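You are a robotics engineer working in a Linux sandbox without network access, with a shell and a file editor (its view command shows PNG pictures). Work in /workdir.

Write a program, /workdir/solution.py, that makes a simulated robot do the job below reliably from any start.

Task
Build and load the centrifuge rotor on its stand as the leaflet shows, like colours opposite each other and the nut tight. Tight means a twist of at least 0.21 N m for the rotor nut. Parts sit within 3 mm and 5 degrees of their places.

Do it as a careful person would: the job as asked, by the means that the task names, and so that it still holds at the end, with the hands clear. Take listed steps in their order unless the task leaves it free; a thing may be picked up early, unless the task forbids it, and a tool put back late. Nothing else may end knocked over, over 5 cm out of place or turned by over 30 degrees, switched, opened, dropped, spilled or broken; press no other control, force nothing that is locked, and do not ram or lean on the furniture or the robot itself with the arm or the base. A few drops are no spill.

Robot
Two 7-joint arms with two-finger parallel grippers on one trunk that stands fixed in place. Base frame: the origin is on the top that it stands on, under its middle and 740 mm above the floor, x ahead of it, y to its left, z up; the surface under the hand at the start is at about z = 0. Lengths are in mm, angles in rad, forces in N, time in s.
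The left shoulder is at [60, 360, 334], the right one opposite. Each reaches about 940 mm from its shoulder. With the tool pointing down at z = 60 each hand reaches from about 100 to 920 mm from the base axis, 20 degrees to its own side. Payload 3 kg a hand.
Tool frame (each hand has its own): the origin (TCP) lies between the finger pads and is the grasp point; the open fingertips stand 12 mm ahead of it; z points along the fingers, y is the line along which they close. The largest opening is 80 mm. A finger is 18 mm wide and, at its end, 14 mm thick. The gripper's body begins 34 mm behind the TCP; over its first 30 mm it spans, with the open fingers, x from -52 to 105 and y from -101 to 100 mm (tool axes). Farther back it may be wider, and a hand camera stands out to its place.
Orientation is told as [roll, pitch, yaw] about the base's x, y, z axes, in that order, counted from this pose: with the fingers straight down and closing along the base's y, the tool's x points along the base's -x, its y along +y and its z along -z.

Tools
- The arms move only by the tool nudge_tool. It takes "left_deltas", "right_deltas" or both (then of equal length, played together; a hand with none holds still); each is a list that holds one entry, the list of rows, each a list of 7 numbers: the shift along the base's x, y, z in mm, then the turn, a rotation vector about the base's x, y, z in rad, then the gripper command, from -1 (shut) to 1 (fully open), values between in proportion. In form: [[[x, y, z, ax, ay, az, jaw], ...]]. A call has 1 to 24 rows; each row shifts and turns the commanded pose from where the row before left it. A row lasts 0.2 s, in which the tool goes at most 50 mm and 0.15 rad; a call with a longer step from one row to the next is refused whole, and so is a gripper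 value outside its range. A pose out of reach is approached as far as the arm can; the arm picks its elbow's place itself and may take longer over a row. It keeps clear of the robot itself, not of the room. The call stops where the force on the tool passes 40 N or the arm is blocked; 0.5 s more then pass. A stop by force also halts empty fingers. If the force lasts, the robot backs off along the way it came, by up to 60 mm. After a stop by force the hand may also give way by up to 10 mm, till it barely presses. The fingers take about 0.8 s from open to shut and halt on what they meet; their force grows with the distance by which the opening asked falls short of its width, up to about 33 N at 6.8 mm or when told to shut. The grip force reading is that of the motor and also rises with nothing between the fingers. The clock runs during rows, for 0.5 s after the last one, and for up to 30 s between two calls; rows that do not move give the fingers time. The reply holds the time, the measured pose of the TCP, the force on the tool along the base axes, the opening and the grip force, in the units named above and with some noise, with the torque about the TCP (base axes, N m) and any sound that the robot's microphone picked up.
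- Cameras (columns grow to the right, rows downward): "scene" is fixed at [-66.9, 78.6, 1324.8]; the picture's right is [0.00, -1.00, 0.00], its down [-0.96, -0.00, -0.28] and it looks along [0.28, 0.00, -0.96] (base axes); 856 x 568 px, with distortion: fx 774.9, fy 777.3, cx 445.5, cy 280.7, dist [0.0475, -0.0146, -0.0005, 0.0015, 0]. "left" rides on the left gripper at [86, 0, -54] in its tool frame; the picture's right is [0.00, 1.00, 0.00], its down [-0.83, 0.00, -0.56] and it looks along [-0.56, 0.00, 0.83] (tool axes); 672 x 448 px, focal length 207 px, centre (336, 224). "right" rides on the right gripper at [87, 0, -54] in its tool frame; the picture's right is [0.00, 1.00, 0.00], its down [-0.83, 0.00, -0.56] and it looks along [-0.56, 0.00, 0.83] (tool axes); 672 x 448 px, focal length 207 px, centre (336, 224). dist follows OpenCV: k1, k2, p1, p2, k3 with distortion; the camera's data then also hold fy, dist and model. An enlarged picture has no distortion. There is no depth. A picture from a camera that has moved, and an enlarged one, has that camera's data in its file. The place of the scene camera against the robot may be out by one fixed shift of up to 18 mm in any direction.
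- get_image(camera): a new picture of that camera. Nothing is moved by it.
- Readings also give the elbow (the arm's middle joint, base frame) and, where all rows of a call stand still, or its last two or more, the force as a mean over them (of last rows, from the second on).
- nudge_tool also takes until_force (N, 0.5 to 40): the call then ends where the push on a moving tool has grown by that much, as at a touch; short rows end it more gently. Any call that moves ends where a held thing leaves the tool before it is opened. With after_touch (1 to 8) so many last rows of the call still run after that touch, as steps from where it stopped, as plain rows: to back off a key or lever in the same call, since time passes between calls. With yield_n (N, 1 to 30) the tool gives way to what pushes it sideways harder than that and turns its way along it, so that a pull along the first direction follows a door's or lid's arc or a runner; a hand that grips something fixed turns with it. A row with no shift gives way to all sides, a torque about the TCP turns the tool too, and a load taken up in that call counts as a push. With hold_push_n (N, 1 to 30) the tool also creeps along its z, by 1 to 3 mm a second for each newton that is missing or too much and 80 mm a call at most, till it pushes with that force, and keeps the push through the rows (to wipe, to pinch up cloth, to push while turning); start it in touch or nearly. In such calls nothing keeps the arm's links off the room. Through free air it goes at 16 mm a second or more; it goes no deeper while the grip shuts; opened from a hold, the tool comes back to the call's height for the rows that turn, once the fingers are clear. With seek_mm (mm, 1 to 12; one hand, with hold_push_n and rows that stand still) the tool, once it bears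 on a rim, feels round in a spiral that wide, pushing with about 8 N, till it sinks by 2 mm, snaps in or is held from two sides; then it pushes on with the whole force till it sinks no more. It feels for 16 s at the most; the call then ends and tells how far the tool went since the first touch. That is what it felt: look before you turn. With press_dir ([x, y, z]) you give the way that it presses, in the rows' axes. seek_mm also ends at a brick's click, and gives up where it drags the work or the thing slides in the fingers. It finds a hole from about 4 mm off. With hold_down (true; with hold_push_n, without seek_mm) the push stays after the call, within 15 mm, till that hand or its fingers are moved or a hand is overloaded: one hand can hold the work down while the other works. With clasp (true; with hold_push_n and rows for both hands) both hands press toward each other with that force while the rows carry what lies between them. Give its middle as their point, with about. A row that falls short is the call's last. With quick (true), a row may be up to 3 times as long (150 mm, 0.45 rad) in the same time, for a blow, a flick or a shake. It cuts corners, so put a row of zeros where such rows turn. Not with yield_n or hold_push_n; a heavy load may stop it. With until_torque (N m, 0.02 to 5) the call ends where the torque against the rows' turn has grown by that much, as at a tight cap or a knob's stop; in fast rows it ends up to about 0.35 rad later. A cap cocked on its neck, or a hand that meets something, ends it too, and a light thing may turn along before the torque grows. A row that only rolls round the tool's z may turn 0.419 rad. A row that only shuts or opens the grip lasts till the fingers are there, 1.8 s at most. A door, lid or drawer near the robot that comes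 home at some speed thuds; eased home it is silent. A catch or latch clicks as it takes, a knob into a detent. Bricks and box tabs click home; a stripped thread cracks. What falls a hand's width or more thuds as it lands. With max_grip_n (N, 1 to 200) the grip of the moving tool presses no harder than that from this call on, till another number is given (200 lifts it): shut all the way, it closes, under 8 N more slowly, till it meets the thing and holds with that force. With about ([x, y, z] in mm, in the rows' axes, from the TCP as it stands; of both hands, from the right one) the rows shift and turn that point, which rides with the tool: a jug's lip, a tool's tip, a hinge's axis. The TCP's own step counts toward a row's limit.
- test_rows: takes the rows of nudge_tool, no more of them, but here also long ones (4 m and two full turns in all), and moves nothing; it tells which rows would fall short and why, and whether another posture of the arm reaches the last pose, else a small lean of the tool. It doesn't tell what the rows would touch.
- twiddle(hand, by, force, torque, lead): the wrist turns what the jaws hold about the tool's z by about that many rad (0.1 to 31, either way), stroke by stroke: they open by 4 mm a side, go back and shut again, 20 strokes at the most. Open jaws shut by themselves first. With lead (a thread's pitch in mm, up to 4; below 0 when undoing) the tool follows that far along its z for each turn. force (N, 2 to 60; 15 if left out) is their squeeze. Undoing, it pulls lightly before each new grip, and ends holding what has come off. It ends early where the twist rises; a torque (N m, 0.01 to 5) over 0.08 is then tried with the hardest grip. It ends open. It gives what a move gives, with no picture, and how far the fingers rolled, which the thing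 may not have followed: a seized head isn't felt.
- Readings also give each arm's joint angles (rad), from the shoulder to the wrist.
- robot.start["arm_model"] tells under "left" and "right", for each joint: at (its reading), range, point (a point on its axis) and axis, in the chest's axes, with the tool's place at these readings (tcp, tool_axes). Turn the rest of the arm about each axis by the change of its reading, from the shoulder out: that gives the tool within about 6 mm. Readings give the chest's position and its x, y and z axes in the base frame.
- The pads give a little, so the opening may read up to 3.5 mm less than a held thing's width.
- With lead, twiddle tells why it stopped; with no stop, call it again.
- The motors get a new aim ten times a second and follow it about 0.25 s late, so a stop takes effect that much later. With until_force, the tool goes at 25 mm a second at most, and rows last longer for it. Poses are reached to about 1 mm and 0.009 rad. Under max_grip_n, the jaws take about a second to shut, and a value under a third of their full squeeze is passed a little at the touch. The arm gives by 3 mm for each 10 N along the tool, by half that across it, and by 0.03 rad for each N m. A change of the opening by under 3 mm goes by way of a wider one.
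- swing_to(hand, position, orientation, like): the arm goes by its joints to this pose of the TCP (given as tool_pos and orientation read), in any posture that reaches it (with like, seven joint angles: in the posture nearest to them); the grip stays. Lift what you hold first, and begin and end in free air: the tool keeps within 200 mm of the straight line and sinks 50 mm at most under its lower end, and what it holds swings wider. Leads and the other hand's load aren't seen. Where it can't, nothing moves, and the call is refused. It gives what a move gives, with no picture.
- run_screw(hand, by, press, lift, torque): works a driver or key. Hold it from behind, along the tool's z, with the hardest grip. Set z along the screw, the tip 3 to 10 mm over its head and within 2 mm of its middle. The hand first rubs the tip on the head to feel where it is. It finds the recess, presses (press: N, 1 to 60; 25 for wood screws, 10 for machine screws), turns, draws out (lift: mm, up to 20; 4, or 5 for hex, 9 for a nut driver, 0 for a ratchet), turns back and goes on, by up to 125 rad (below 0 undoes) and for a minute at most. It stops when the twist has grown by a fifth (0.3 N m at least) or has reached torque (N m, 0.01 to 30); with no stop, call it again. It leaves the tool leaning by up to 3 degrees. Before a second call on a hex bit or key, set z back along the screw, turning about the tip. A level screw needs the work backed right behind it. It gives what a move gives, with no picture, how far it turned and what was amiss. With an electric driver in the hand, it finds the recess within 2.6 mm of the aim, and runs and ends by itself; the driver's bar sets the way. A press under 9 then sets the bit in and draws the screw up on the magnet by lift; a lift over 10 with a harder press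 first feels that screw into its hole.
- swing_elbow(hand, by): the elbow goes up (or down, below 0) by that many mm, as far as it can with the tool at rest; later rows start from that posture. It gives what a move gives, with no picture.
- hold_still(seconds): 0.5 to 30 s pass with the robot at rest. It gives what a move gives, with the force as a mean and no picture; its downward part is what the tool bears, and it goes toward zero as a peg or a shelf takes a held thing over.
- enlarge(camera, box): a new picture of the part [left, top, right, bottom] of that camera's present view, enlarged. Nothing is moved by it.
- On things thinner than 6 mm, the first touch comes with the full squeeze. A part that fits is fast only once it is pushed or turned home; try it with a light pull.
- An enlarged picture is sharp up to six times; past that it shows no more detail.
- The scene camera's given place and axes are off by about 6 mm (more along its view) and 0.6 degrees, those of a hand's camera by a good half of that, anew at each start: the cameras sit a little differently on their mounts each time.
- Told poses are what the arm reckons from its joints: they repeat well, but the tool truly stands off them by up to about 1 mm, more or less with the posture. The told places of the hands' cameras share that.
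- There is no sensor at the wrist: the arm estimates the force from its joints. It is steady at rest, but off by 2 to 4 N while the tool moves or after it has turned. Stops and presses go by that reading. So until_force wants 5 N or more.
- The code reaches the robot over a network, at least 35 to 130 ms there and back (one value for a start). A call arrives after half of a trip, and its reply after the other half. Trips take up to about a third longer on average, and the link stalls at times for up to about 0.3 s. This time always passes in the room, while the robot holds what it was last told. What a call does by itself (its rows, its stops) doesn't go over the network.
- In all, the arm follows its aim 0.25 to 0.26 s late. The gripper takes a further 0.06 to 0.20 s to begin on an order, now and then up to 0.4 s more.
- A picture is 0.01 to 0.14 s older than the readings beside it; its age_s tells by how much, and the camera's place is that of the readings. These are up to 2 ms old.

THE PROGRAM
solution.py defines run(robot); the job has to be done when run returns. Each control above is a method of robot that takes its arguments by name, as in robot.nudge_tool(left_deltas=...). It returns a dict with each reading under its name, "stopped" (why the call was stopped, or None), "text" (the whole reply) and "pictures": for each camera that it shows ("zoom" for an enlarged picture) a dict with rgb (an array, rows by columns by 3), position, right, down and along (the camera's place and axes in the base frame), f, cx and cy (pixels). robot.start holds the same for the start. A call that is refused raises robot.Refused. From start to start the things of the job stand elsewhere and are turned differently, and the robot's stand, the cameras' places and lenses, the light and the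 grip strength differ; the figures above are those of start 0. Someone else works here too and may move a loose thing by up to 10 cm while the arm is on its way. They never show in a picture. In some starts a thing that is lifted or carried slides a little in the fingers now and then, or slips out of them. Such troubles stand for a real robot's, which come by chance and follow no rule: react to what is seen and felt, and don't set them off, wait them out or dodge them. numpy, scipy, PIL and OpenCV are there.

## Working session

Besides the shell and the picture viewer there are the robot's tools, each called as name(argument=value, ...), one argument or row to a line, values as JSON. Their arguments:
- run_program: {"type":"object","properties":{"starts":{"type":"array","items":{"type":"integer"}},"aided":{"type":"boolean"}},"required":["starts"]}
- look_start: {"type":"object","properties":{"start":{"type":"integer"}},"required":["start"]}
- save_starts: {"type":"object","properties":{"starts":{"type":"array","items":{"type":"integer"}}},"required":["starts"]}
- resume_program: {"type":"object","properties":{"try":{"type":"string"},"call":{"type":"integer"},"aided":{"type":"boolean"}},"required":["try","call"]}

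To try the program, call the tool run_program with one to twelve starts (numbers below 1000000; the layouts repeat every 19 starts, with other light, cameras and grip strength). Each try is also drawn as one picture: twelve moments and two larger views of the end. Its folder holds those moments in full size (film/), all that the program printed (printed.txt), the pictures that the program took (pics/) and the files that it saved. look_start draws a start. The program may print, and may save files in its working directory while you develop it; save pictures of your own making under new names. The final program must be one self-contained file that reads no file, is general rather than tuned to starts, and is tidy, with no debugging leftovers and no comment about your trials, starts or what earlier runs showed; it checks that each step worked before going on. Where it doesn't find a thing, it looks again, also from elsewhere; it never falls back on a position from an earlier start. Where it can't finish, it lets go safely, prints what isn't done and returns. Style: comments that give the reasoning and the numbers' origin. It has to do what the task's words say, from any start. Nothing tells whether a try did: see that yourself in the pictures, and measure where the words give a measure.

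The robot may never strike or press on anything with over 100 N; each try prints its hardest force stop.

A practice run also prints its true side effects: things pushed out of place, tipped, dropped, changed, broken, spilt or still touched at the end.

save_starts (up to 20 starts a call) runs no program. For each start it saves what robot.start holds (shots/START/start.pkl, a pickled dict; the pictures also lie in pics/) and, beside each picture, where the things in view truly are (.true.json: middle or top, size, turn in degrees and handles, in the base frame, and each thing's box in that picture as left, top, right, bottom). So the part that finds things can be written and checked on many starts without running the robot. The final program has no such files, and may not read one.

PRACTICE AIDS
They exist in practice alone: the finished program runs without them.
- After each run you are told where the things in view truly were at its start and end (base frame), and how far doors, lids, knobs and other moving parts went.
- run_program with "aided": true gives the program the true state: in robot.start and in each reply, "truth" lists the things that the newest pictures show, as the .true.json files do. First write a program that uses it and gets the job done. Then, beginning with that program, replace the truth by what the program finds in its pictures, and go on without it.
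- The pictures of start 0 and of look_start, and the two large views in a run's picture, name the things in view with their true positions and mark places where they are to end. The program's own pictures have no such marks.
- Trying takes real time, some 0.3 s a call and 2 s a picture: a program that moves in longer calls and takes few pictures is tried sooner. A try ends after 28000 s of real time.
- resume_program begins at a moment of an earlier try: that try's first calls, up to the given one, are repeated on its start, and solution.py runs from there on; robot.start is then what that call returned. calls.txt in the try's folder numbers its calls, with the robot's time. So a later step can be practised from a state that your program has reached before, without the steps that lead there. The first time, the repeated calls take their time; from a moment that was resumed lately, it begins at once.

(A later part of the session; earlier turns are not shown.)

```bash
cd /workdir && sed -n 268,310p src/70_job.py; cat src/50_arm.py
```

```text
    def grip(self, part, way):
        """Go to a part, see exactly where it is and shut the fingers on it."""
        hand, kind = way.hand, part.kind
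        self.go(hand, way.postures[0])
        hand.jaws(grip_number(part, way.number).opening)
        news = [p for p in strangers(hand.wide(), self.bench, part.position)
                if all(length(p.position - place) > 15 for place in self.doubted)]
        self.doubted += [p.position for p in news]
        play, angle = (15, 0.35) if part.lying else (8, 0.08)  # how far the survey may be out
        seen = None if news else self.examine(hand, part, shifts(play * X, play * Y) + spin(part, angle), margin=play)
        if seen is None:
            self.bench.missed += [] if news else [part.top]
            raise Setback(f"things have been moved near the {kind.name}")
        grip = grip_number(seen, way.number)
        over = 2 * kind.radius + 10 if part.lying else kind.height - kind.hold + 22
        hand.move(grip.position + over * UP, grip.axes)
        hand.glide(grip.position, grip.axes, step=8, until_force=8)
        if length(hand.position - grip.position) > 3:
            raise Setback(f"the fingers did not get down to the {kind.name}")
        hand.shut_on(kind, play=12 * grip.rough)  # a shank is up to 10 mm thinner, and a skew adds as much
        self.source = seen.moved(np.concatenate([grip.aside * grip.axes[:, 1], grip.skew * UP]), grip.position)
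        self.rough = grip.rough
        hand.take(self.source, unsure=grip.rough)

    def pick(self, parts):
        """Grip and lift the first of these loose parts that a hand can get at. Returns the hand."""
        for part in parts:
            way = self.plan_pick(part, self.bench)
            if way:
                self.grip(part, way)
                self.bench.loose.remove(part)
                hand, draw = way.hand, self.bench.off_feet(self.source)
                if draw.any():
                    hand.move(hand.position + draw, step=5)
                hand.move(hand.position + lift(part) * UP, step=12)
                return hand
            self.bench.missed.append(part.top)
        raise Setback("no such part is to be seen where a hand can get at it")

    # ---- placing

    def plan_put(self, hand, place, yaws, rise, without, axes=np.eye(3)):
        """The best way to a place for the held part, from `rise` above it, among these turns of it; or None."""
# ------------------------------------------------------------------------------------------------
# Arms: kinematics, shape and motion
# ------------------------------------------------------------------------------------------------

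FINGERTIP = 12.0  # the fingertips stand this far ahead of the TCP

# The shut fingers in the tool frame: 18 wide, 14 thick at the tip and thicker toward the root.
FINGERS = np.vstack([rod((x, s * 7, 5), (x, s * 7, -5), 7, 10) for s in (1, -1) for x in (3, -3)]
                    + [rod((0, s * 12, -18), (0, s * 17, -30), 10, 14) for s in (1, -1)])


def finger_balls(opening):
    """The fingers at an opening (or at a stack of them)."""
    return FINGERS + np.multiply.outer(opening / 2, np.sign(FINGERS) * [0, 1, 0, 0])


# The gripper in the tool frame, from its stated extent and a side picture: body, the box on its
# back, camera with its stalk, and wrist flange.
GRIPPER = np.vstack(
    [rod((s * x, -88, z), (s * x, 88, z), r, 18) for s in (1, -1) for x, z, r in
     ((9, -48, 14), (16, -68, 16), (16, -86, 16))]
    + [rod((-42, y, -50), (-42, y, -72), 11, 11) for y in (7, -7)]
    + [rod((86, 0, -54), (86, 0, -54), 22, 1), rod((65, 0, -68), (32, 0, -87), 10, 15),
       rod((0, -62, -118), (0, 62, -118), 32, 32), rod((0, 0, -130), (0, 0, -170), 46, 20)])


def carried(balls, position, axes):
    """Centres of balls that ride on a pose (or on a stack of poses)."""
    return position[..., None, :] + balls[..., :3] @ np.swapaxes(axes, -1, -2)


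class Chain:
    """One arm's kinematics, from robot.start, and its links as balls. Postures may be stacked."""

    def __init__(self, start, name):
        model, chest = start["arm_model"][name], np.array(start["chest position"])
        self.side = 1 if name == "left" else -1
        self.at, self.range = np.array(model["at"]), np.array(model["range"])
        self.axis, self.point = unit(np.array(model["axis"])), np.array(model["point"]) + chest
        self.tcp = np.array(model["tcp"]) + chest
        self.tool = Rotation.from_matrix(np.array(model["tool_axes"]).T).as_matrix()
        self.shoulder = self.point[0]

        # Link sizes are read off the pictures. The arms mirror each other, so the housings that
        # stand out along joints 2, 4 and 6 change sides.
        shoulder, upper, elbow, wrist = self.point[1:5]
        out2, out4, out6 = -self.side * self.axis[[1, 3, 5]]
        upper = shoulder + 170 * unit(upper - shoulder)
        back = self.axis[4] * np.sign(self.axis[4] @ (elbow - wrist))
        foot = shoulder - 274 * UP

        def tool(*point):
            return self.tcp + self.tool @ point

        rods = [(0, foot - 85 * X, foot, 72), (0, foot, shoulder - 180 * UP, 62),
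                (1, shoulder - 170 * UP, shoulder - 68 * out2, 60), (2, shoulder + 68 * out2, upper, 60),
                (3, upper, elbow + 50 * out4, 60), (4, elbow - 52 * out4, wrist + 270 * back, 60),
                (5, wrist + 270 * back, wrist + 215 * back, 55),
                (5, wrist + 200 * back + 60 * out6, wrist + 60 * back + 90 * out6, 36),
                (5, wrist + 85 * out6, wrist + 30 * out6, 47), (6, wrist - 10 * out6, tool(0, 0, -207), 48),
                (6, tool(0, 0, -245), tool(0, 0, -170), 46), (7, tool(0, 0, -160), tool(0, 0, -125), 46),
                (7, tool(0, -74, -66), tool(0, 74, -66), 34), (7, tool(0, -62, -112), tool(0, 62, -112), 32),
                (7, tool(87, 0, -54), tool(30, 0, -85), 20), (7, tool(-30, 0, -60), tool(-30, 0, -60), 24),
                (7, tool(0, -52, -12), tool(0, 52, -12), 18)]
        strings = [rod(a, b, r, 0.75 * r) for _, a, b, r in rods]
        self.link = np.concatenate([[link] * len(s) for (link, *_), s in zip(rods, strings)])
        self.centre, self.radius = np.vstack(strings)[:, :3], np.vstack(strings)[:, 3]

    def frames(self, q):
        """Rotation and shift of links 0 to 7 against where they were at the start."""
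        q = np.asarray(q, float)
        rotations = [np.broadcast_to(np.eye(3), (*q.shape[:-1], 3, 3))]
        shifts = [np.zeros((*q.shape[:-1], 3))]
        for i in range(7):
            cross, angle = np.cross(np.eye(3), self.axis[i]), (q[..., i] - self.at[i])[..., None, None]
            joint = np.eye(3) + np.sin(angle) * cross + (1 - np.cos(angle)) * (cross @ cross)
            shifts.append(shifts[-1] + apply(rotations[-1], self.point[i] - joint @ self.point[i]))
            rotations.append(rotations[-1] @ joint)
        return np.stack(rotations, -3), np.stack(shifts, -2)

    def pose(self, q):
        rotation, shift = self.frames(q)
        return rotation[..., 7, :, :] @ self.tcp + shift[..., 7, :], rotation[..., 7, :, :] @ self.tool

    def balls(self, q):
        rotation, shift = self.frames(q)
        return apply(rotation[..., self.link, :, :], self.centre) + shift[..., self.link, :]

    def mid_links(self, q):
        """Centres and radii of the balls between shoulder and gripper."""
        links = (self.link >= 3) & (self.link <= 6)
        return self.balls(q)[..., links, :], self.radius[links]

    def solve(self, position, axes, seed, rounds=40):
        """The posture for a pose, by least joint motion from seed, which is how nudge_tool moves too."""
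        q, lever = np.array(seed, float), 300.0  # a radian counts as much as 300 mm
        for _ in range(rounds):
            rotation, shift = self.frames(q)
            tcp = rotation[..., 7, :, :] @ self.tcp + shift[..., 7, :]
            miss = np.concatenate(
                [position - tcp, lever * turn_between(rotation[..., 7, :, :] @ self.tool, axes)], -1)
            size = length(miss)
            if size.max() < 0.05:
                break
            axis = apply(rotation[..., :7, :, :], self.axis)
            point = apply(rotation[..., :7, :, :], self.point) + shift[..., :7, :]
            jacobian = np.concatenate([np.cross(axis, tcp[..., None, :] - point), lever * axis], -1)
            step = miss * np.minimum(1, 80 / np.maximum(size, 1e-9))[..., None]
            damped = np.swapaxes(jacobian, -1, -2) @ jacobian + 25 * np.eye(6)
            q += (jacobian @ np.linalg.solve(damped, step[..., None]))[..., 0]
        return q, size < 0.5

    def slack(self, q):
        """Distance to the nearest joint stop. An elbow straighter than 0.7 rad counts as at its stop."""
        stops = np.minimum(q - self.range[:, 0], self.range[:, 1] - q).min(-1)
        return np.minimum(stops, q[..., 3] - 0.7)

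    def roll_left(self, q):
        """How far the last joint can still turn the tool clockwise, as seen from behind it."""
        return self.range[6, 1] - q[..., 6] if self.axis[6] @ self.tool[:, 2] > 0 else q[..., 6] - self.range[6, 0]

    def plain(self, position, axes):
        """A seed for the plain posture: elbow up, and the arm in the upright plane through the tool."""
        way = bearing(position - self.shoulder)
        roll = wrap(self.side * (bearing(-axes[..., 0]) - way) - self.range[6].mean()) + self.range[6].mean()
        seed = np.zeros((*roll.shape, 7)) + [0, 0, 0, 2.3, 0, 0.85, 0]
        seed[..., 0], seed[..., 6] = -self.side * way, roll
        return seed

    def parked(self, work):
        """Upper arm upright and the hand high ahead; the shoulder shows its slim side to `work`."""
        way = work - self.shoulder
        twist = -self.side * bearing(way) if length(way[:2]) < 350 else 0.0
        return np.array([twist, 0, -twist, 1.35, 0, np.pi - 1.35, 0])


def gap(a, a_radius, b, b_radius):
    """Least distance between two sets of balls."""
    square = (a ** 2).sum(-1)[..., :, None] + (b ** 2).sum(-1)[..., None, :] - 2 * a @ np.swapaxes(b, -1, -2)
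    return (np.sqrt(np.maximum(square, 0)) - a_radius[:, None] - b_radius).min((-1, -2))


class Hand:
    """One arm with its gripper and camera. Its attributes follow the newest readings."""

    def __init__(self, robot, name):
        self.robot, self.name, self.chain = robot, name, Chain(robot.start, name)
        self.mount = np.zeros(6)  # the camera's error on its mount, in its own axes
        self.other = None         # the other Hand
        self.held = None          # the Part in the fingers, posed in the tool frame
        self.unsure = False       # whether it may sit there otherwise
        self.pinch = 0.0          # the opening at which the fingers met it
        self.read(robot.start)
        self.opening = min(self.width, 80.0)  # the opening asked for
        self.lens = robot.start["pictures"][name]
        eye, axes = View(self.lens).told
        self.camera = (eye - self.position) @ self.axes, self.axes.T @ axes

    def read(self, reply):
        self.position = np.array(reply[self.name + "_tool_pos"], float)
        self.axes = Rotation.from_euler("xyz", reply[self.name + "_orientation"]).as_matrix() @ tool_axes(0)
        self.q = np.array(reply[self.name + "_joint angles"], float)
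        self.width = reply[self.name + "_gripper_width"]
        if self.held and (self.width < self.pinch - 8 or "left the tool" in (reply["stopped"] or "")):
            name, self.held = self.held.kind.name, None
            raise Setback(f"the {name} has slipped out of the fingers")
        return reply

    def rows(self, rows, **options):
        rows = [[*map(float, row), float(self.opening / 40 - 1)] for row in rows]
        return self.read(self.robot.nudge_tool(**{self.name + "_deltas": [rows]}, **options))

    def rest(self):
        """Let the arm settle, so that the readings hold for a picture taken next."""
        return self.rows(np.zeros((1, 6)))

    def jaws(self, opening):
        self.opening = float(np.clip(opening, 0, 80))
        self.rest()

    def shut_on(self, kind, play=0):
        """Shut the fingers on a part as wide as its top round. The pads give: the opening reads up to 3.5 mm less."""
        self.jaws(0)
        self.pinch = self.width
        if not -4.5 - play < self.width - 2 * kind.radius < 1.5 + play:
            raise Setback(f"the fingers did not close on the {kind.name}")

    def glide(self, position, axes=None, step=20.0, **options):
        """Move in a straight line and let the arm settle. Returns why it was stopped, if it was."""
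        change = np.concatenate([position - self.position,
                                 np.zeros(3) if axes is None else turn_between(self.axes, axes)])
        count = max(1, int(np.ceil(length(change[:3]) / step)), int(np.ceil(length(change[3:]) / 0.1)))
        rows = [change / count] * count + [np.zeros(6)]
        for first in range(0, len(rows), 24):
            stopped = self.rows(rows[first:first + 24], **options)["stopped"]
            if stopped:
                return stopped
        return None

    def move(self, position, axes=None, step=20.0):
        """A glide through free air, which has to arrive.

        Rows count from the commanded pose, which a push leaves some mm off the true one: a second glide mends that.
        """
        for _ in range(2):
            stopped = self.glide(position, axes, step)
            if stopped:
                raise Setback(f"the {self.name} hand was stopped ({stopped})")
            if length(self.position - position) < 4:
                return
        raise Setback(f"the {self.name} hand did not arrive")

    def swing(self, goal, depth=0):
        """Go straight in joint space. What swing_to refuses is tried in halves, and a refused quarter by a glide."""
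        position, axes = self.chain.pose(goal)
        angles = Rotation.from_matrix(axes @ tool_axes(0).T).as_euler("xyz")
        try:
            reply = self.read(self.robot.swing_to(hand=self.name, position=position.tolist(),
                                                  orientation=angles.tolist(), like=goal.tolist()))
        except self.robot.Refused:
            if depth >= 2:
                return self.move(position, axes)
            self.swing((self.q + goal) / 2, depth + 1)
            return self.swing(goal, depth + 1)
        short = length(self.position - position) > 8
        if reply["stopped"] or short and depth > 2:
            raise Setback(f"the {self.name} arm did not arrive ({reply['stopped'] or 'it fell short'})")
        if short:
            self.swing(goal, 3)

    def placed(self, picture):
        """The picture with its camera's place reckoned from the tool's.

        The told place is off by some 1.5 mm along the base's axes, which is no error of the mount.
        """
        return dict(picture, position=self.position + self.axes @ self.camera[0])

    def wide(self):
        arms = [np.column_stack([hand.chain.balls(hand.q), hand.chain.radius]) for hand in (self, self.other)]
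        return Overview(self.placed(self.robot.get_image(camera=self.name)["pictures"][self.name]), self.mount,
                        np.vstack([arms[0][self.chain.link <= 5], arms[1]]))

    def fingers(self):
        """The fingers and the gripper's face as a thing that hides edges, with 1 mm to spare all round."""
        y = self.width / 2 - 1
        return Part(screen(Block((-10, y, -34), (10, y + 18, 13)), Block((-10, -y - 18, -34), (10, -y, 13)),
                           Block((-18, -101, -90), (18, 101, -33))), self.position, self.axes)

    def load(self):
        """The held part where it is now."""
        return Part(self.held.kind, self.position + self.axes @ self.held.position, self.axes @ self.held.axes)

    def load_balls(self):
        """Balls that cover the held part, in the tool frame; for an unsure one, however it has swung about the TCP."""
        balls = self.held.balls()
        return np.array([[0, 0, 0, (length(balls[:, :3]) + balls[:, 3]).max()]]) if self.unsure else balls

    def take(self, part, unsure=False):
        """Note a part, posed in the base frame, as the one in the fingers."""
        self.held = Part(part.kind, (part.position - self.position) @ self.axes, self.axes.T @ part.axes)
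        self.unsure = unsure

    def pose_for(self, position, axes):
        """The tool's pose (or poses) that put the held part at this one."""
        tool = axes @ self.held.axes.T
        return position - tool @ self.held.position, tool

    def zoom(self, points, margin):
        """An enlarged picture of these points and `margin` mm around them."""
        right, down, along = (self.axes @ self.camera[1]).T
        whole = View(self.placed(dict(self.lens, right=right, down=down, along=along)), self.mount)
        points = np.reshape(points, (-1, 3))
        pixels, pad = whole.project(points), margin * whole.scale(points)[:, None]
        low, high = (pixels - pad).min(0), (pixels + pad).max(0)
        half = whole.size / 2 * np.clip(((high - low) / whole.size).max(), 1 / 6, 0.95)  # sharp up to 6 times
        middle = np.clip((low + high) / 2, half, whole.size - half)
        box = [int(v) for v in (*(middle - half), *(middle + half))]
        return View(self.placed(self.robot.enlarge(camera=self.name, box=box)["pictures"]["zoom"]), self.mount)
```

```bash
cd /workdir && cat src/30_vision.py src/40_bench.py
```

```text
# ------------------------------------------------------------------------------------------------
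# Vision: fitting a part's outline to a picture
# ------------------------------------------------------------------------------------------------

def sample(image, pixels):
    """The image's values at (column, row) places, channels last; 0 outside it."""
    flat = pixels.reshape(-1, 2).astype(np.float32)
    padded = np.concatenate([flat, np.zeros((-len(flat) % 1024 or 1024, 2), np.float32)]).reshape(-1, 1024, 2)
    values = cv2.remap(image, np.clip(padded, -9, 9999), None, cv2.INTER_LINEAR)
    values = values.reshape(len(padded) * 1024, -1)
    return values[:len(flat)].reshape(*pixels.shape[:-1], values.shape[1])


class View:
    """A picture with its camera, set right by the camera's error on its mount (shift, turn)."""

    def __init__(self, picture, mount=np.zeros(6)):
        axes = np.column_stack([picture["right"], picture["down"], picture["along"]])
        self.told = np.array(picture["position"], float), Rotation.from_matrix(axes).as_matrix()
        self.rgb, self.f = picture["rgb"], picture["f"]
        self.centre = np.array([picture["cx"], picture["cy"]]) - 0.5  # told from the pixel's corner
        self.size = np.array(self.rgb.shape[1::-1])
        self.clear = np.pad(np.ones(self.size[::-1] - 6, np.uint8), 3)  # pixels that can be used
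        self.fields = {}
        self.remount(mount)

    def remount(self, mount):
        position, axes = self.told
        self.eye, self.axes = position + axes @ mount[:3], axes @ turn(mount[3:])

    def project(self, points):
        seen = (points - self.eye) @ self.axes
        return self.centre + self.f * seen[..., :2] / np.maximum(seen[..., 2:], 1e-3)

    def scale(self, points):
        """Pixels to the mm at these points."""
        return self.f / np.maximum((points - self.eye) @ self.axes[:, 2], 1e-3)

    def shows(self, pixels):
        return sample(self.clear, pixels)[..., 0] > 0

    def across(self, points, tangents):
        """Pixels of edge points, and the edges' normals there."""
        pixels = self.project(points)
        return pixels, unit(self.project(points + 0.1 * tangents) - pixels)[..., ::-1] * [-1, 1]

    def tone(self):
        """Log brightness, so that an edge counts alike in light and shade; the 25 tames noise in black."""
        return cv2.GaussianBlur(np.log(self.rgb.astype(np.float32) + 25), (0, 0), 1.0)

    def ridges(self):
        """Thin edges as (cos, sin) of twice their normal's angle, weighed by how they stand out of the grain."""
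        dx, dy = cv2.Sobel(self.tone, cv2.CV_32F, 1, 0) / 8, cv2.Sobel(self.tone, cv2.CV_32F, 0, 1) / 8
        xx, xy, yy = (dx * dx).sum(-1), (dx * dy).sum(-1), (dy * dy).sum(-1)
        double, strength = np.arctan2(2 * xy, xx - yy), np.sqrt(xx + yy)
        normal = np.stack([np.cos(double / 2), np.sin(double / 2)], -1)
        grid = np.indices(strength.shape)[::-1].transpose(1, 2, 0)
        crest = ((strength >= sample(strength, grid + normal)[..., 0])
                 & (strength > sample(strength, grid - normal)[..., 0]))
        grain = max(np.median(strength), 0.002)
        weight = crest * np.clip((strength - 2 * grain) / (strength + grain), 0, 1)
        return np.stack([weight * np.cos(double), weight * np.sin(double)], -1).astype(np.float32)

    def agreement(self, points, tangents, blur):
        """For each edge point: about 1 on an edge that runs its way, 0 on none, below 0 on one across."""
        if blur not in self.fields:  # scaled so that a line peaks at 1
            ridges = self.ridges * self.clear[..., None]
            self.fields[blur] = cv2.GaussianBlur(ridges, (0, 0), blur) * np.float32(2.5 * blur)
        pixels, normal = self.across(points, tangents)
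        found, (nx, ny) = sample(self.fields[blur], pixels), np.moveaxis(normal, -1, 0)
        return np.clip(found[..., 0] * (nx * nx - ny * ny) + found[..., 1] * 2 * nx * ny, -1, 1)

    def snap(self, pixels, normal, reach):
        """The nearest strong edge within about `reach` px along each normal, and its strength."""
        offsets = np.arange(-int(2 * reach) - 3, int(2 * reach) + 4) * 0.5
        line = pixels[:, None] + normal[:, None] * offsets[:, None]
        aside = normal[:, None, ::-1] * [-1.5, 1.5]
        tone = sum(sample(self.tone, line + k * aside) for k in (-1, 0, 1)) / 3
        slope = length(tone[:, 2:] - tone[:, :-2])
        before, here, after, offsets = slope[:, :-2], slope[:, 1:-1], slope[:, 2:], offsets[2:-2]
        merit = np.where((here > before) & (here >= after), np.sqrt(here) * np.exp(-0.7 * (offsets / reach) ** 2), 0)
        best = np.arange(len(pixels)), merit.argmax(1)
        bend = np.minimum(before[best] - 2 * here[best] + after[best], -1e-9)
        found = merit[best] > 0
        shift = np.where(found, offsets[best[1]] + 0.25 * (before[best] - after[best]) / bend, 0)
        return pixels + normal * shift[:, None], np.where(found, here[best], 0)


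def shifts(*vectors):
    """Freedoms of a fit, each as the largest twist (shift, turn) to be expected: these shift."""
    return [np.concatenate([v, np.zeros(3)]) for v in vectors]


def turns(*vectors):
    """Freedoms of a fit that turn about its pivot."""
    return [np.concatenate([np.zeros(3), v]) for v in vectors]


class Marks:
    """Points of a part's outline paired with the edges next to them in one view."""

    def __init__(self, view, part, outline, reach):
        points, tangents = outline
        pixels, self.normal = view.across(part.at(points), tangents @ part.axes.T)
        self.edge, strength = view.snap(pixels, self.normal, reach)
        self.view, self.points, self.soft = view, points, reach / 3
        self.weight = np.clip(strength / 0.05, 0, 1) * view.shows(pixels)  # a slope of 5 % a pixel counts fully

    def misses(self, part, soft=None):
        """Pixels between outline and edges, flattened (Cauchy) so that wrong pairs hardly pull."""
        soft = soft or self.soft
        miss = ((self.view.project(part.at(self.points)) - self.edge) * self.normal).sum(-1)
        return self.weight * np.sign(miss) * soft * np.sqrt(np.log1p((miss / soft) ** 2))


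def search(part, views, freedoms, others, pivot):
    """The pose within the freedoms whose outline agrees best with the views, and how well.

    Rounds of random tries close in on it, while the edges are blurred less and less.
    """
    rng, freedoms, drawn = np.random.default_rng(0), np.array(freedoms), []
    for view in views:
        points, tangents = part.outline(view, others)
        every = len(points) * len(views) // 400 + 1
        if len(points) >= 25:
            drawn.append((view, part.at(points[::every]) - pivot, tangents[::every] @ part.axes.T))
    if not drawn:
        return part, 0.0
    # How many pixels each freedom spans tells how many tries it takes, and how fine they can be.
    spans = np.mean([[length(view.project(pivot + arms + f[:3] + np.cross(f[3:], arms))
                             - view.project(pivot + arms)).mean()
                      for f in freedoms] for view, arms, _ in drawn], 0) + 1e-3
    volume = np.prod(2 * np.maximum(spans, 2))
    tries = rng.uniform(-1, 1, (int(np.clip(volume, 100, 2500)), len(spans)))
    tries[0] = 0
    blur = max(2.0, round(1.2 * (volume / len(tries)) ** (1 / len(spans))))

    def rate(twists):
        rotation = np.swapaxes(turn(twists[:, 3:]), 1, 2)
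        return np.hstack([view.agreement(pivot + twists[:, None, :3] + arms @ rotation, tangents @ rotation, blur)
                          for view, arms, tangents in drawn]).mean(1)

    while True:
        score = batched(rate, tries @ freedoms, 200)
        leaders = tries[np.argsort(-score)[:3 * 2 ** min(len(spans) - 1, 3)]]
        if blur <= 1.5:
            return part.moved(leaders[0] @ freedoms, pivot), float(score.max())
        tries = np.repeat(leaders, 24, 0)
        tries += rng.normal(0, 1, tries.shape) * np.minimum(0.7 * blur / spans, 0.3)
        tries, blur = np.clip(np.vstack([leaders, tries]), -1.1, 1.1), max(1.5, blur * 0.65)


def settle(part, view, freedoms, others, pivot, reaches=(4, 3, 2, 2)):
    """Pull the outline onto the nearest edges. A light spring holds what the picture leaves open."""
    outline, amounts, freedoms = part.outline(view, others), np.zeros(len(freedoms)), np.array(freedoms)
    if len(outline[0]) < 10:
        return part
    for reach in reaches:
        marks = Marks(view, part.moved(amounts @ freedoms, pivot), outline, reach)
        amounts = least_squares(lambda a: np.concatenate([marks.misses(part.moved(a @ freedoms, pivot)), 2 * a]),
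                                amounts, max_nfev=8).x
    return part.moved(amounts @ freedoms, pivot)


def likeness(part, view, others=()):
    """How well the picture bears out the part at this pose: 1 if every edge is there, about 0 by chance."""
    points, tangents = part.outline(view, others)
    if len(points) < 10:
        return 0.0
    return float(view.agreement(part.at(points), tangents @ part.axes.T, 1.5).mean()) / part.kind.crisp


def fit(part, view, freedoms, others=(), pivot=None, fine=()):
    """The part as the view shows it, and their likeness. Freedoms in `fine` are too small to need a search."""
    pivot = part.top if pivot is None else pivot
    found, _ = search(part, [view], freedoms, others, pivot)
    pivot = found.at((pivot - part.position) @ part.axes)
    found = settle(found, view, [*freedoms, *fine], others, pivot)
    return found, likeness(found, view, others)


# ------------------------------------------------------------------------------------------------
# The bench: what stands where
# ------------------------------------------------------------------------------------------------

def outside(excess):
    """Signed distance from a box or cylinder, given how far a point is past each of its bounds."""
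    return length(np.maximum(excess, 0)) + np.minimum(excess.max(-1), 0)


class Bench:
    """All that an arm must keep clear of, besides the other arm."""

    def __init__(self, start):
        self.stand, self.loose, self.fitted = None, [], []
        # The camera pole on the trunk with its foot, neck and clamp, measured in hand camera pictures,
        # and the scene camera. The foot has the 8 mm added by which the robot shuns it.
        # Cylinders are (middle, axis, radius, half length).
        self.posts = [(28 * UP, UP, 59, 28), (68 * UP, UP, 44, 16), (np.array([-18, 0, 700.0]), UP, 20, 620),
                      (np.array(start["pictures"]["scene"]["position"]), UP, 90, 90)]
        self.clamp = (np.array([-26, 0, 96.0]), np.eye(3), np.array([95, 28, 12]))  # (middle, axes, half sizes)
        # Till the survey is done: the kit is under 160 mm high, the leaflet behind it under 270,
        # and a wall may stand 200 mm from the left shoulder.
        self.boxes = [(np.array([350, 0, 0.0]), np.eye(3), np.array([200, 900, 160])),
                      (np.array([700, 0, 0.0]), np.eye(3), np.array([120, 900, 270]))]
        self.shoulders = np.array([start["arm_model"][name]["point"][0][:2] for name in ("left", "right")])
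        self.walls = np.array([900.0, self.shoulders[0, 1] + 200])
        self.rack, self.clutter = [], None
        self.mishaps = []  # where the hands were when something went wrong
        self.missed = []   # tops of parts that a survey showed, but that no hand could find or get at

    def of(self, kind):
        return [part for part in self.loose if part.kind is kind]

    def propped(self, part):
        """A loose part as it rests if it has fallen over the edge of the stand's base: tipped, its middle lowest."""
        skin = part.at([(x + r * np.cos(a), y + r * np.sin(a), z) for x, y, r, z0, z1 in part.kind.hull
                        for a in YAWS for z in np.linspace(z0, z1, 9)])
        aside = np.abs((skin - self.stand.position) @ self.stand.axes)[:, :2].max(1)
        if not np.any((aside < 66) & (skin[:, 2] < 8)):  # 4 mm in from the base's faces may be the survey's error
            return part
        middle = part.at(part.kind.height / 2 * UP)
        rises = np.column_stack([np.ones(len(skin)), np.cross(skin - middle, UP)[:, :2]])  # per unit of each twist
        twist = linprog([1, 0, 0], -rises, skin[:, 2] - 12 * (aside < 70), bounds=(None, None)).x
        return part.moved(np.array([0, 0, *twist, 0]), middle)

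    def has_room(self, part):
        """Whether a part can be there at all: its axis must not run through an arm's foot or something else."""
        axis = part.at(np.outer([0.2, 0.6, 1], part.kind.height * UP))
        if length(axis[:, None, :2] - self.shoulders).min() < 70:
            return False
        return self.gap(axis, np.zeros(3), table=False) > 0.7 * part.kind.radius or part.kind is TUBE

    def place_rack(self):
        """The tubes' stand, 88 by 48 by 65 mm, is where two tubes are 48 mm apart."""
        feet = [tube.position * (1, 1, 0) for tube in self.of(TUBE) if not tube.lying]
        if len(feet) == 2 and abs(length(feet[0] - feet[1]) - 48) < 12:
            self.rack = [(np.mean(feet, 0), turn(bearing(feet[0] - feet[1]) * UP), np.array([45, 25, 66]))]

    def screens(self, part):
        """All that may hide something of a part."""
        things = [self.stand, *self.fitted, *self.loose]
        return ([thing for thing in things if thing.kind is not part.kind or length(thing.top - part.top) > 12]
                + [Part(screen(Block(-half, half)), middle, axes) for middle, axes, half in self.rack])

    def foot_gap(self, centres, radii):
        """Least distance of balls from the zones round the arms' feet, which the robot refuses to enter.

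        As test_rows shows, a foot is 73 mm in radius and 140 high and is shunned by up to 37 mm.
        """
        aside = length(centres[..., None, :2] - self.shoulders).min(-1)
        return (outside(np.stack([aside - 73, centres[..., 2] - 140], -1)) - 37 - radii).min(-1)

    def off_feet(self, part):
        """The shift that takes a part out of those zones. Lifted inside one, it is caught and swung in the fingers."""
        balls, away = part.balls(), min(part.position[:2] - self.shoulders, key=length)
        return np.append(unit(away), 0.1) * max(-self.foot_gap(balls[:, :3], balls[:, 3]), 0)

    def gap(self, centres, radii, without=(), table=True):
        """Least distance between the balls along the last axis of `centres` and the things here."""
        posts, boxes = list(self.posts), [self.clamp, *self.boxes, *self.rack]
        for part in [*self.loose, *self.fitted] + ([self.stand] if self.stand else []):
            if part not in without:
                posts += [(part.at((x, y, (z0 + z1) / 2)), part.axes[:, 2], r, (z1 - z0) / 2)
                          for x, y, r, z0, z1 in part.kind.hull]
        if self.stand:
            boxes.append((self.stand.position, self.stand.axes, np.array([70, 70, 12])))
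        distance = (self.walls - centres[..., :2]).min(-1)
        if table:
            distance = np.minimum(distance, centres[..., 2])
        low, high = centres.reshape(-1, 3).min(0), centres.reshape(-1, 3).max(0)
        for middle, axis, radius, half in posts:
            if length(middle - np.clip(middle, low, high)) < radius + half + radii.max() + 50:
                offset = centres - middle
                along = offset @ axis
                aside = np.sqrt(np.maximum((offset ** 2).sum(-1) - along ** 2, 0))
                distance = np.minimum(distance, outside(np.stack([aside - radius, np.abs(along) - half], -1)))
        for middle, axes, half in boxes:
            distance = np.minimum(distance, outside(np.abs((centres - middle) @ axes) - half))
        if self.clutter is not None:
            distance = np.minimum(distance, self.clutter(centres))
        return (distance - radii).min(-1)
```

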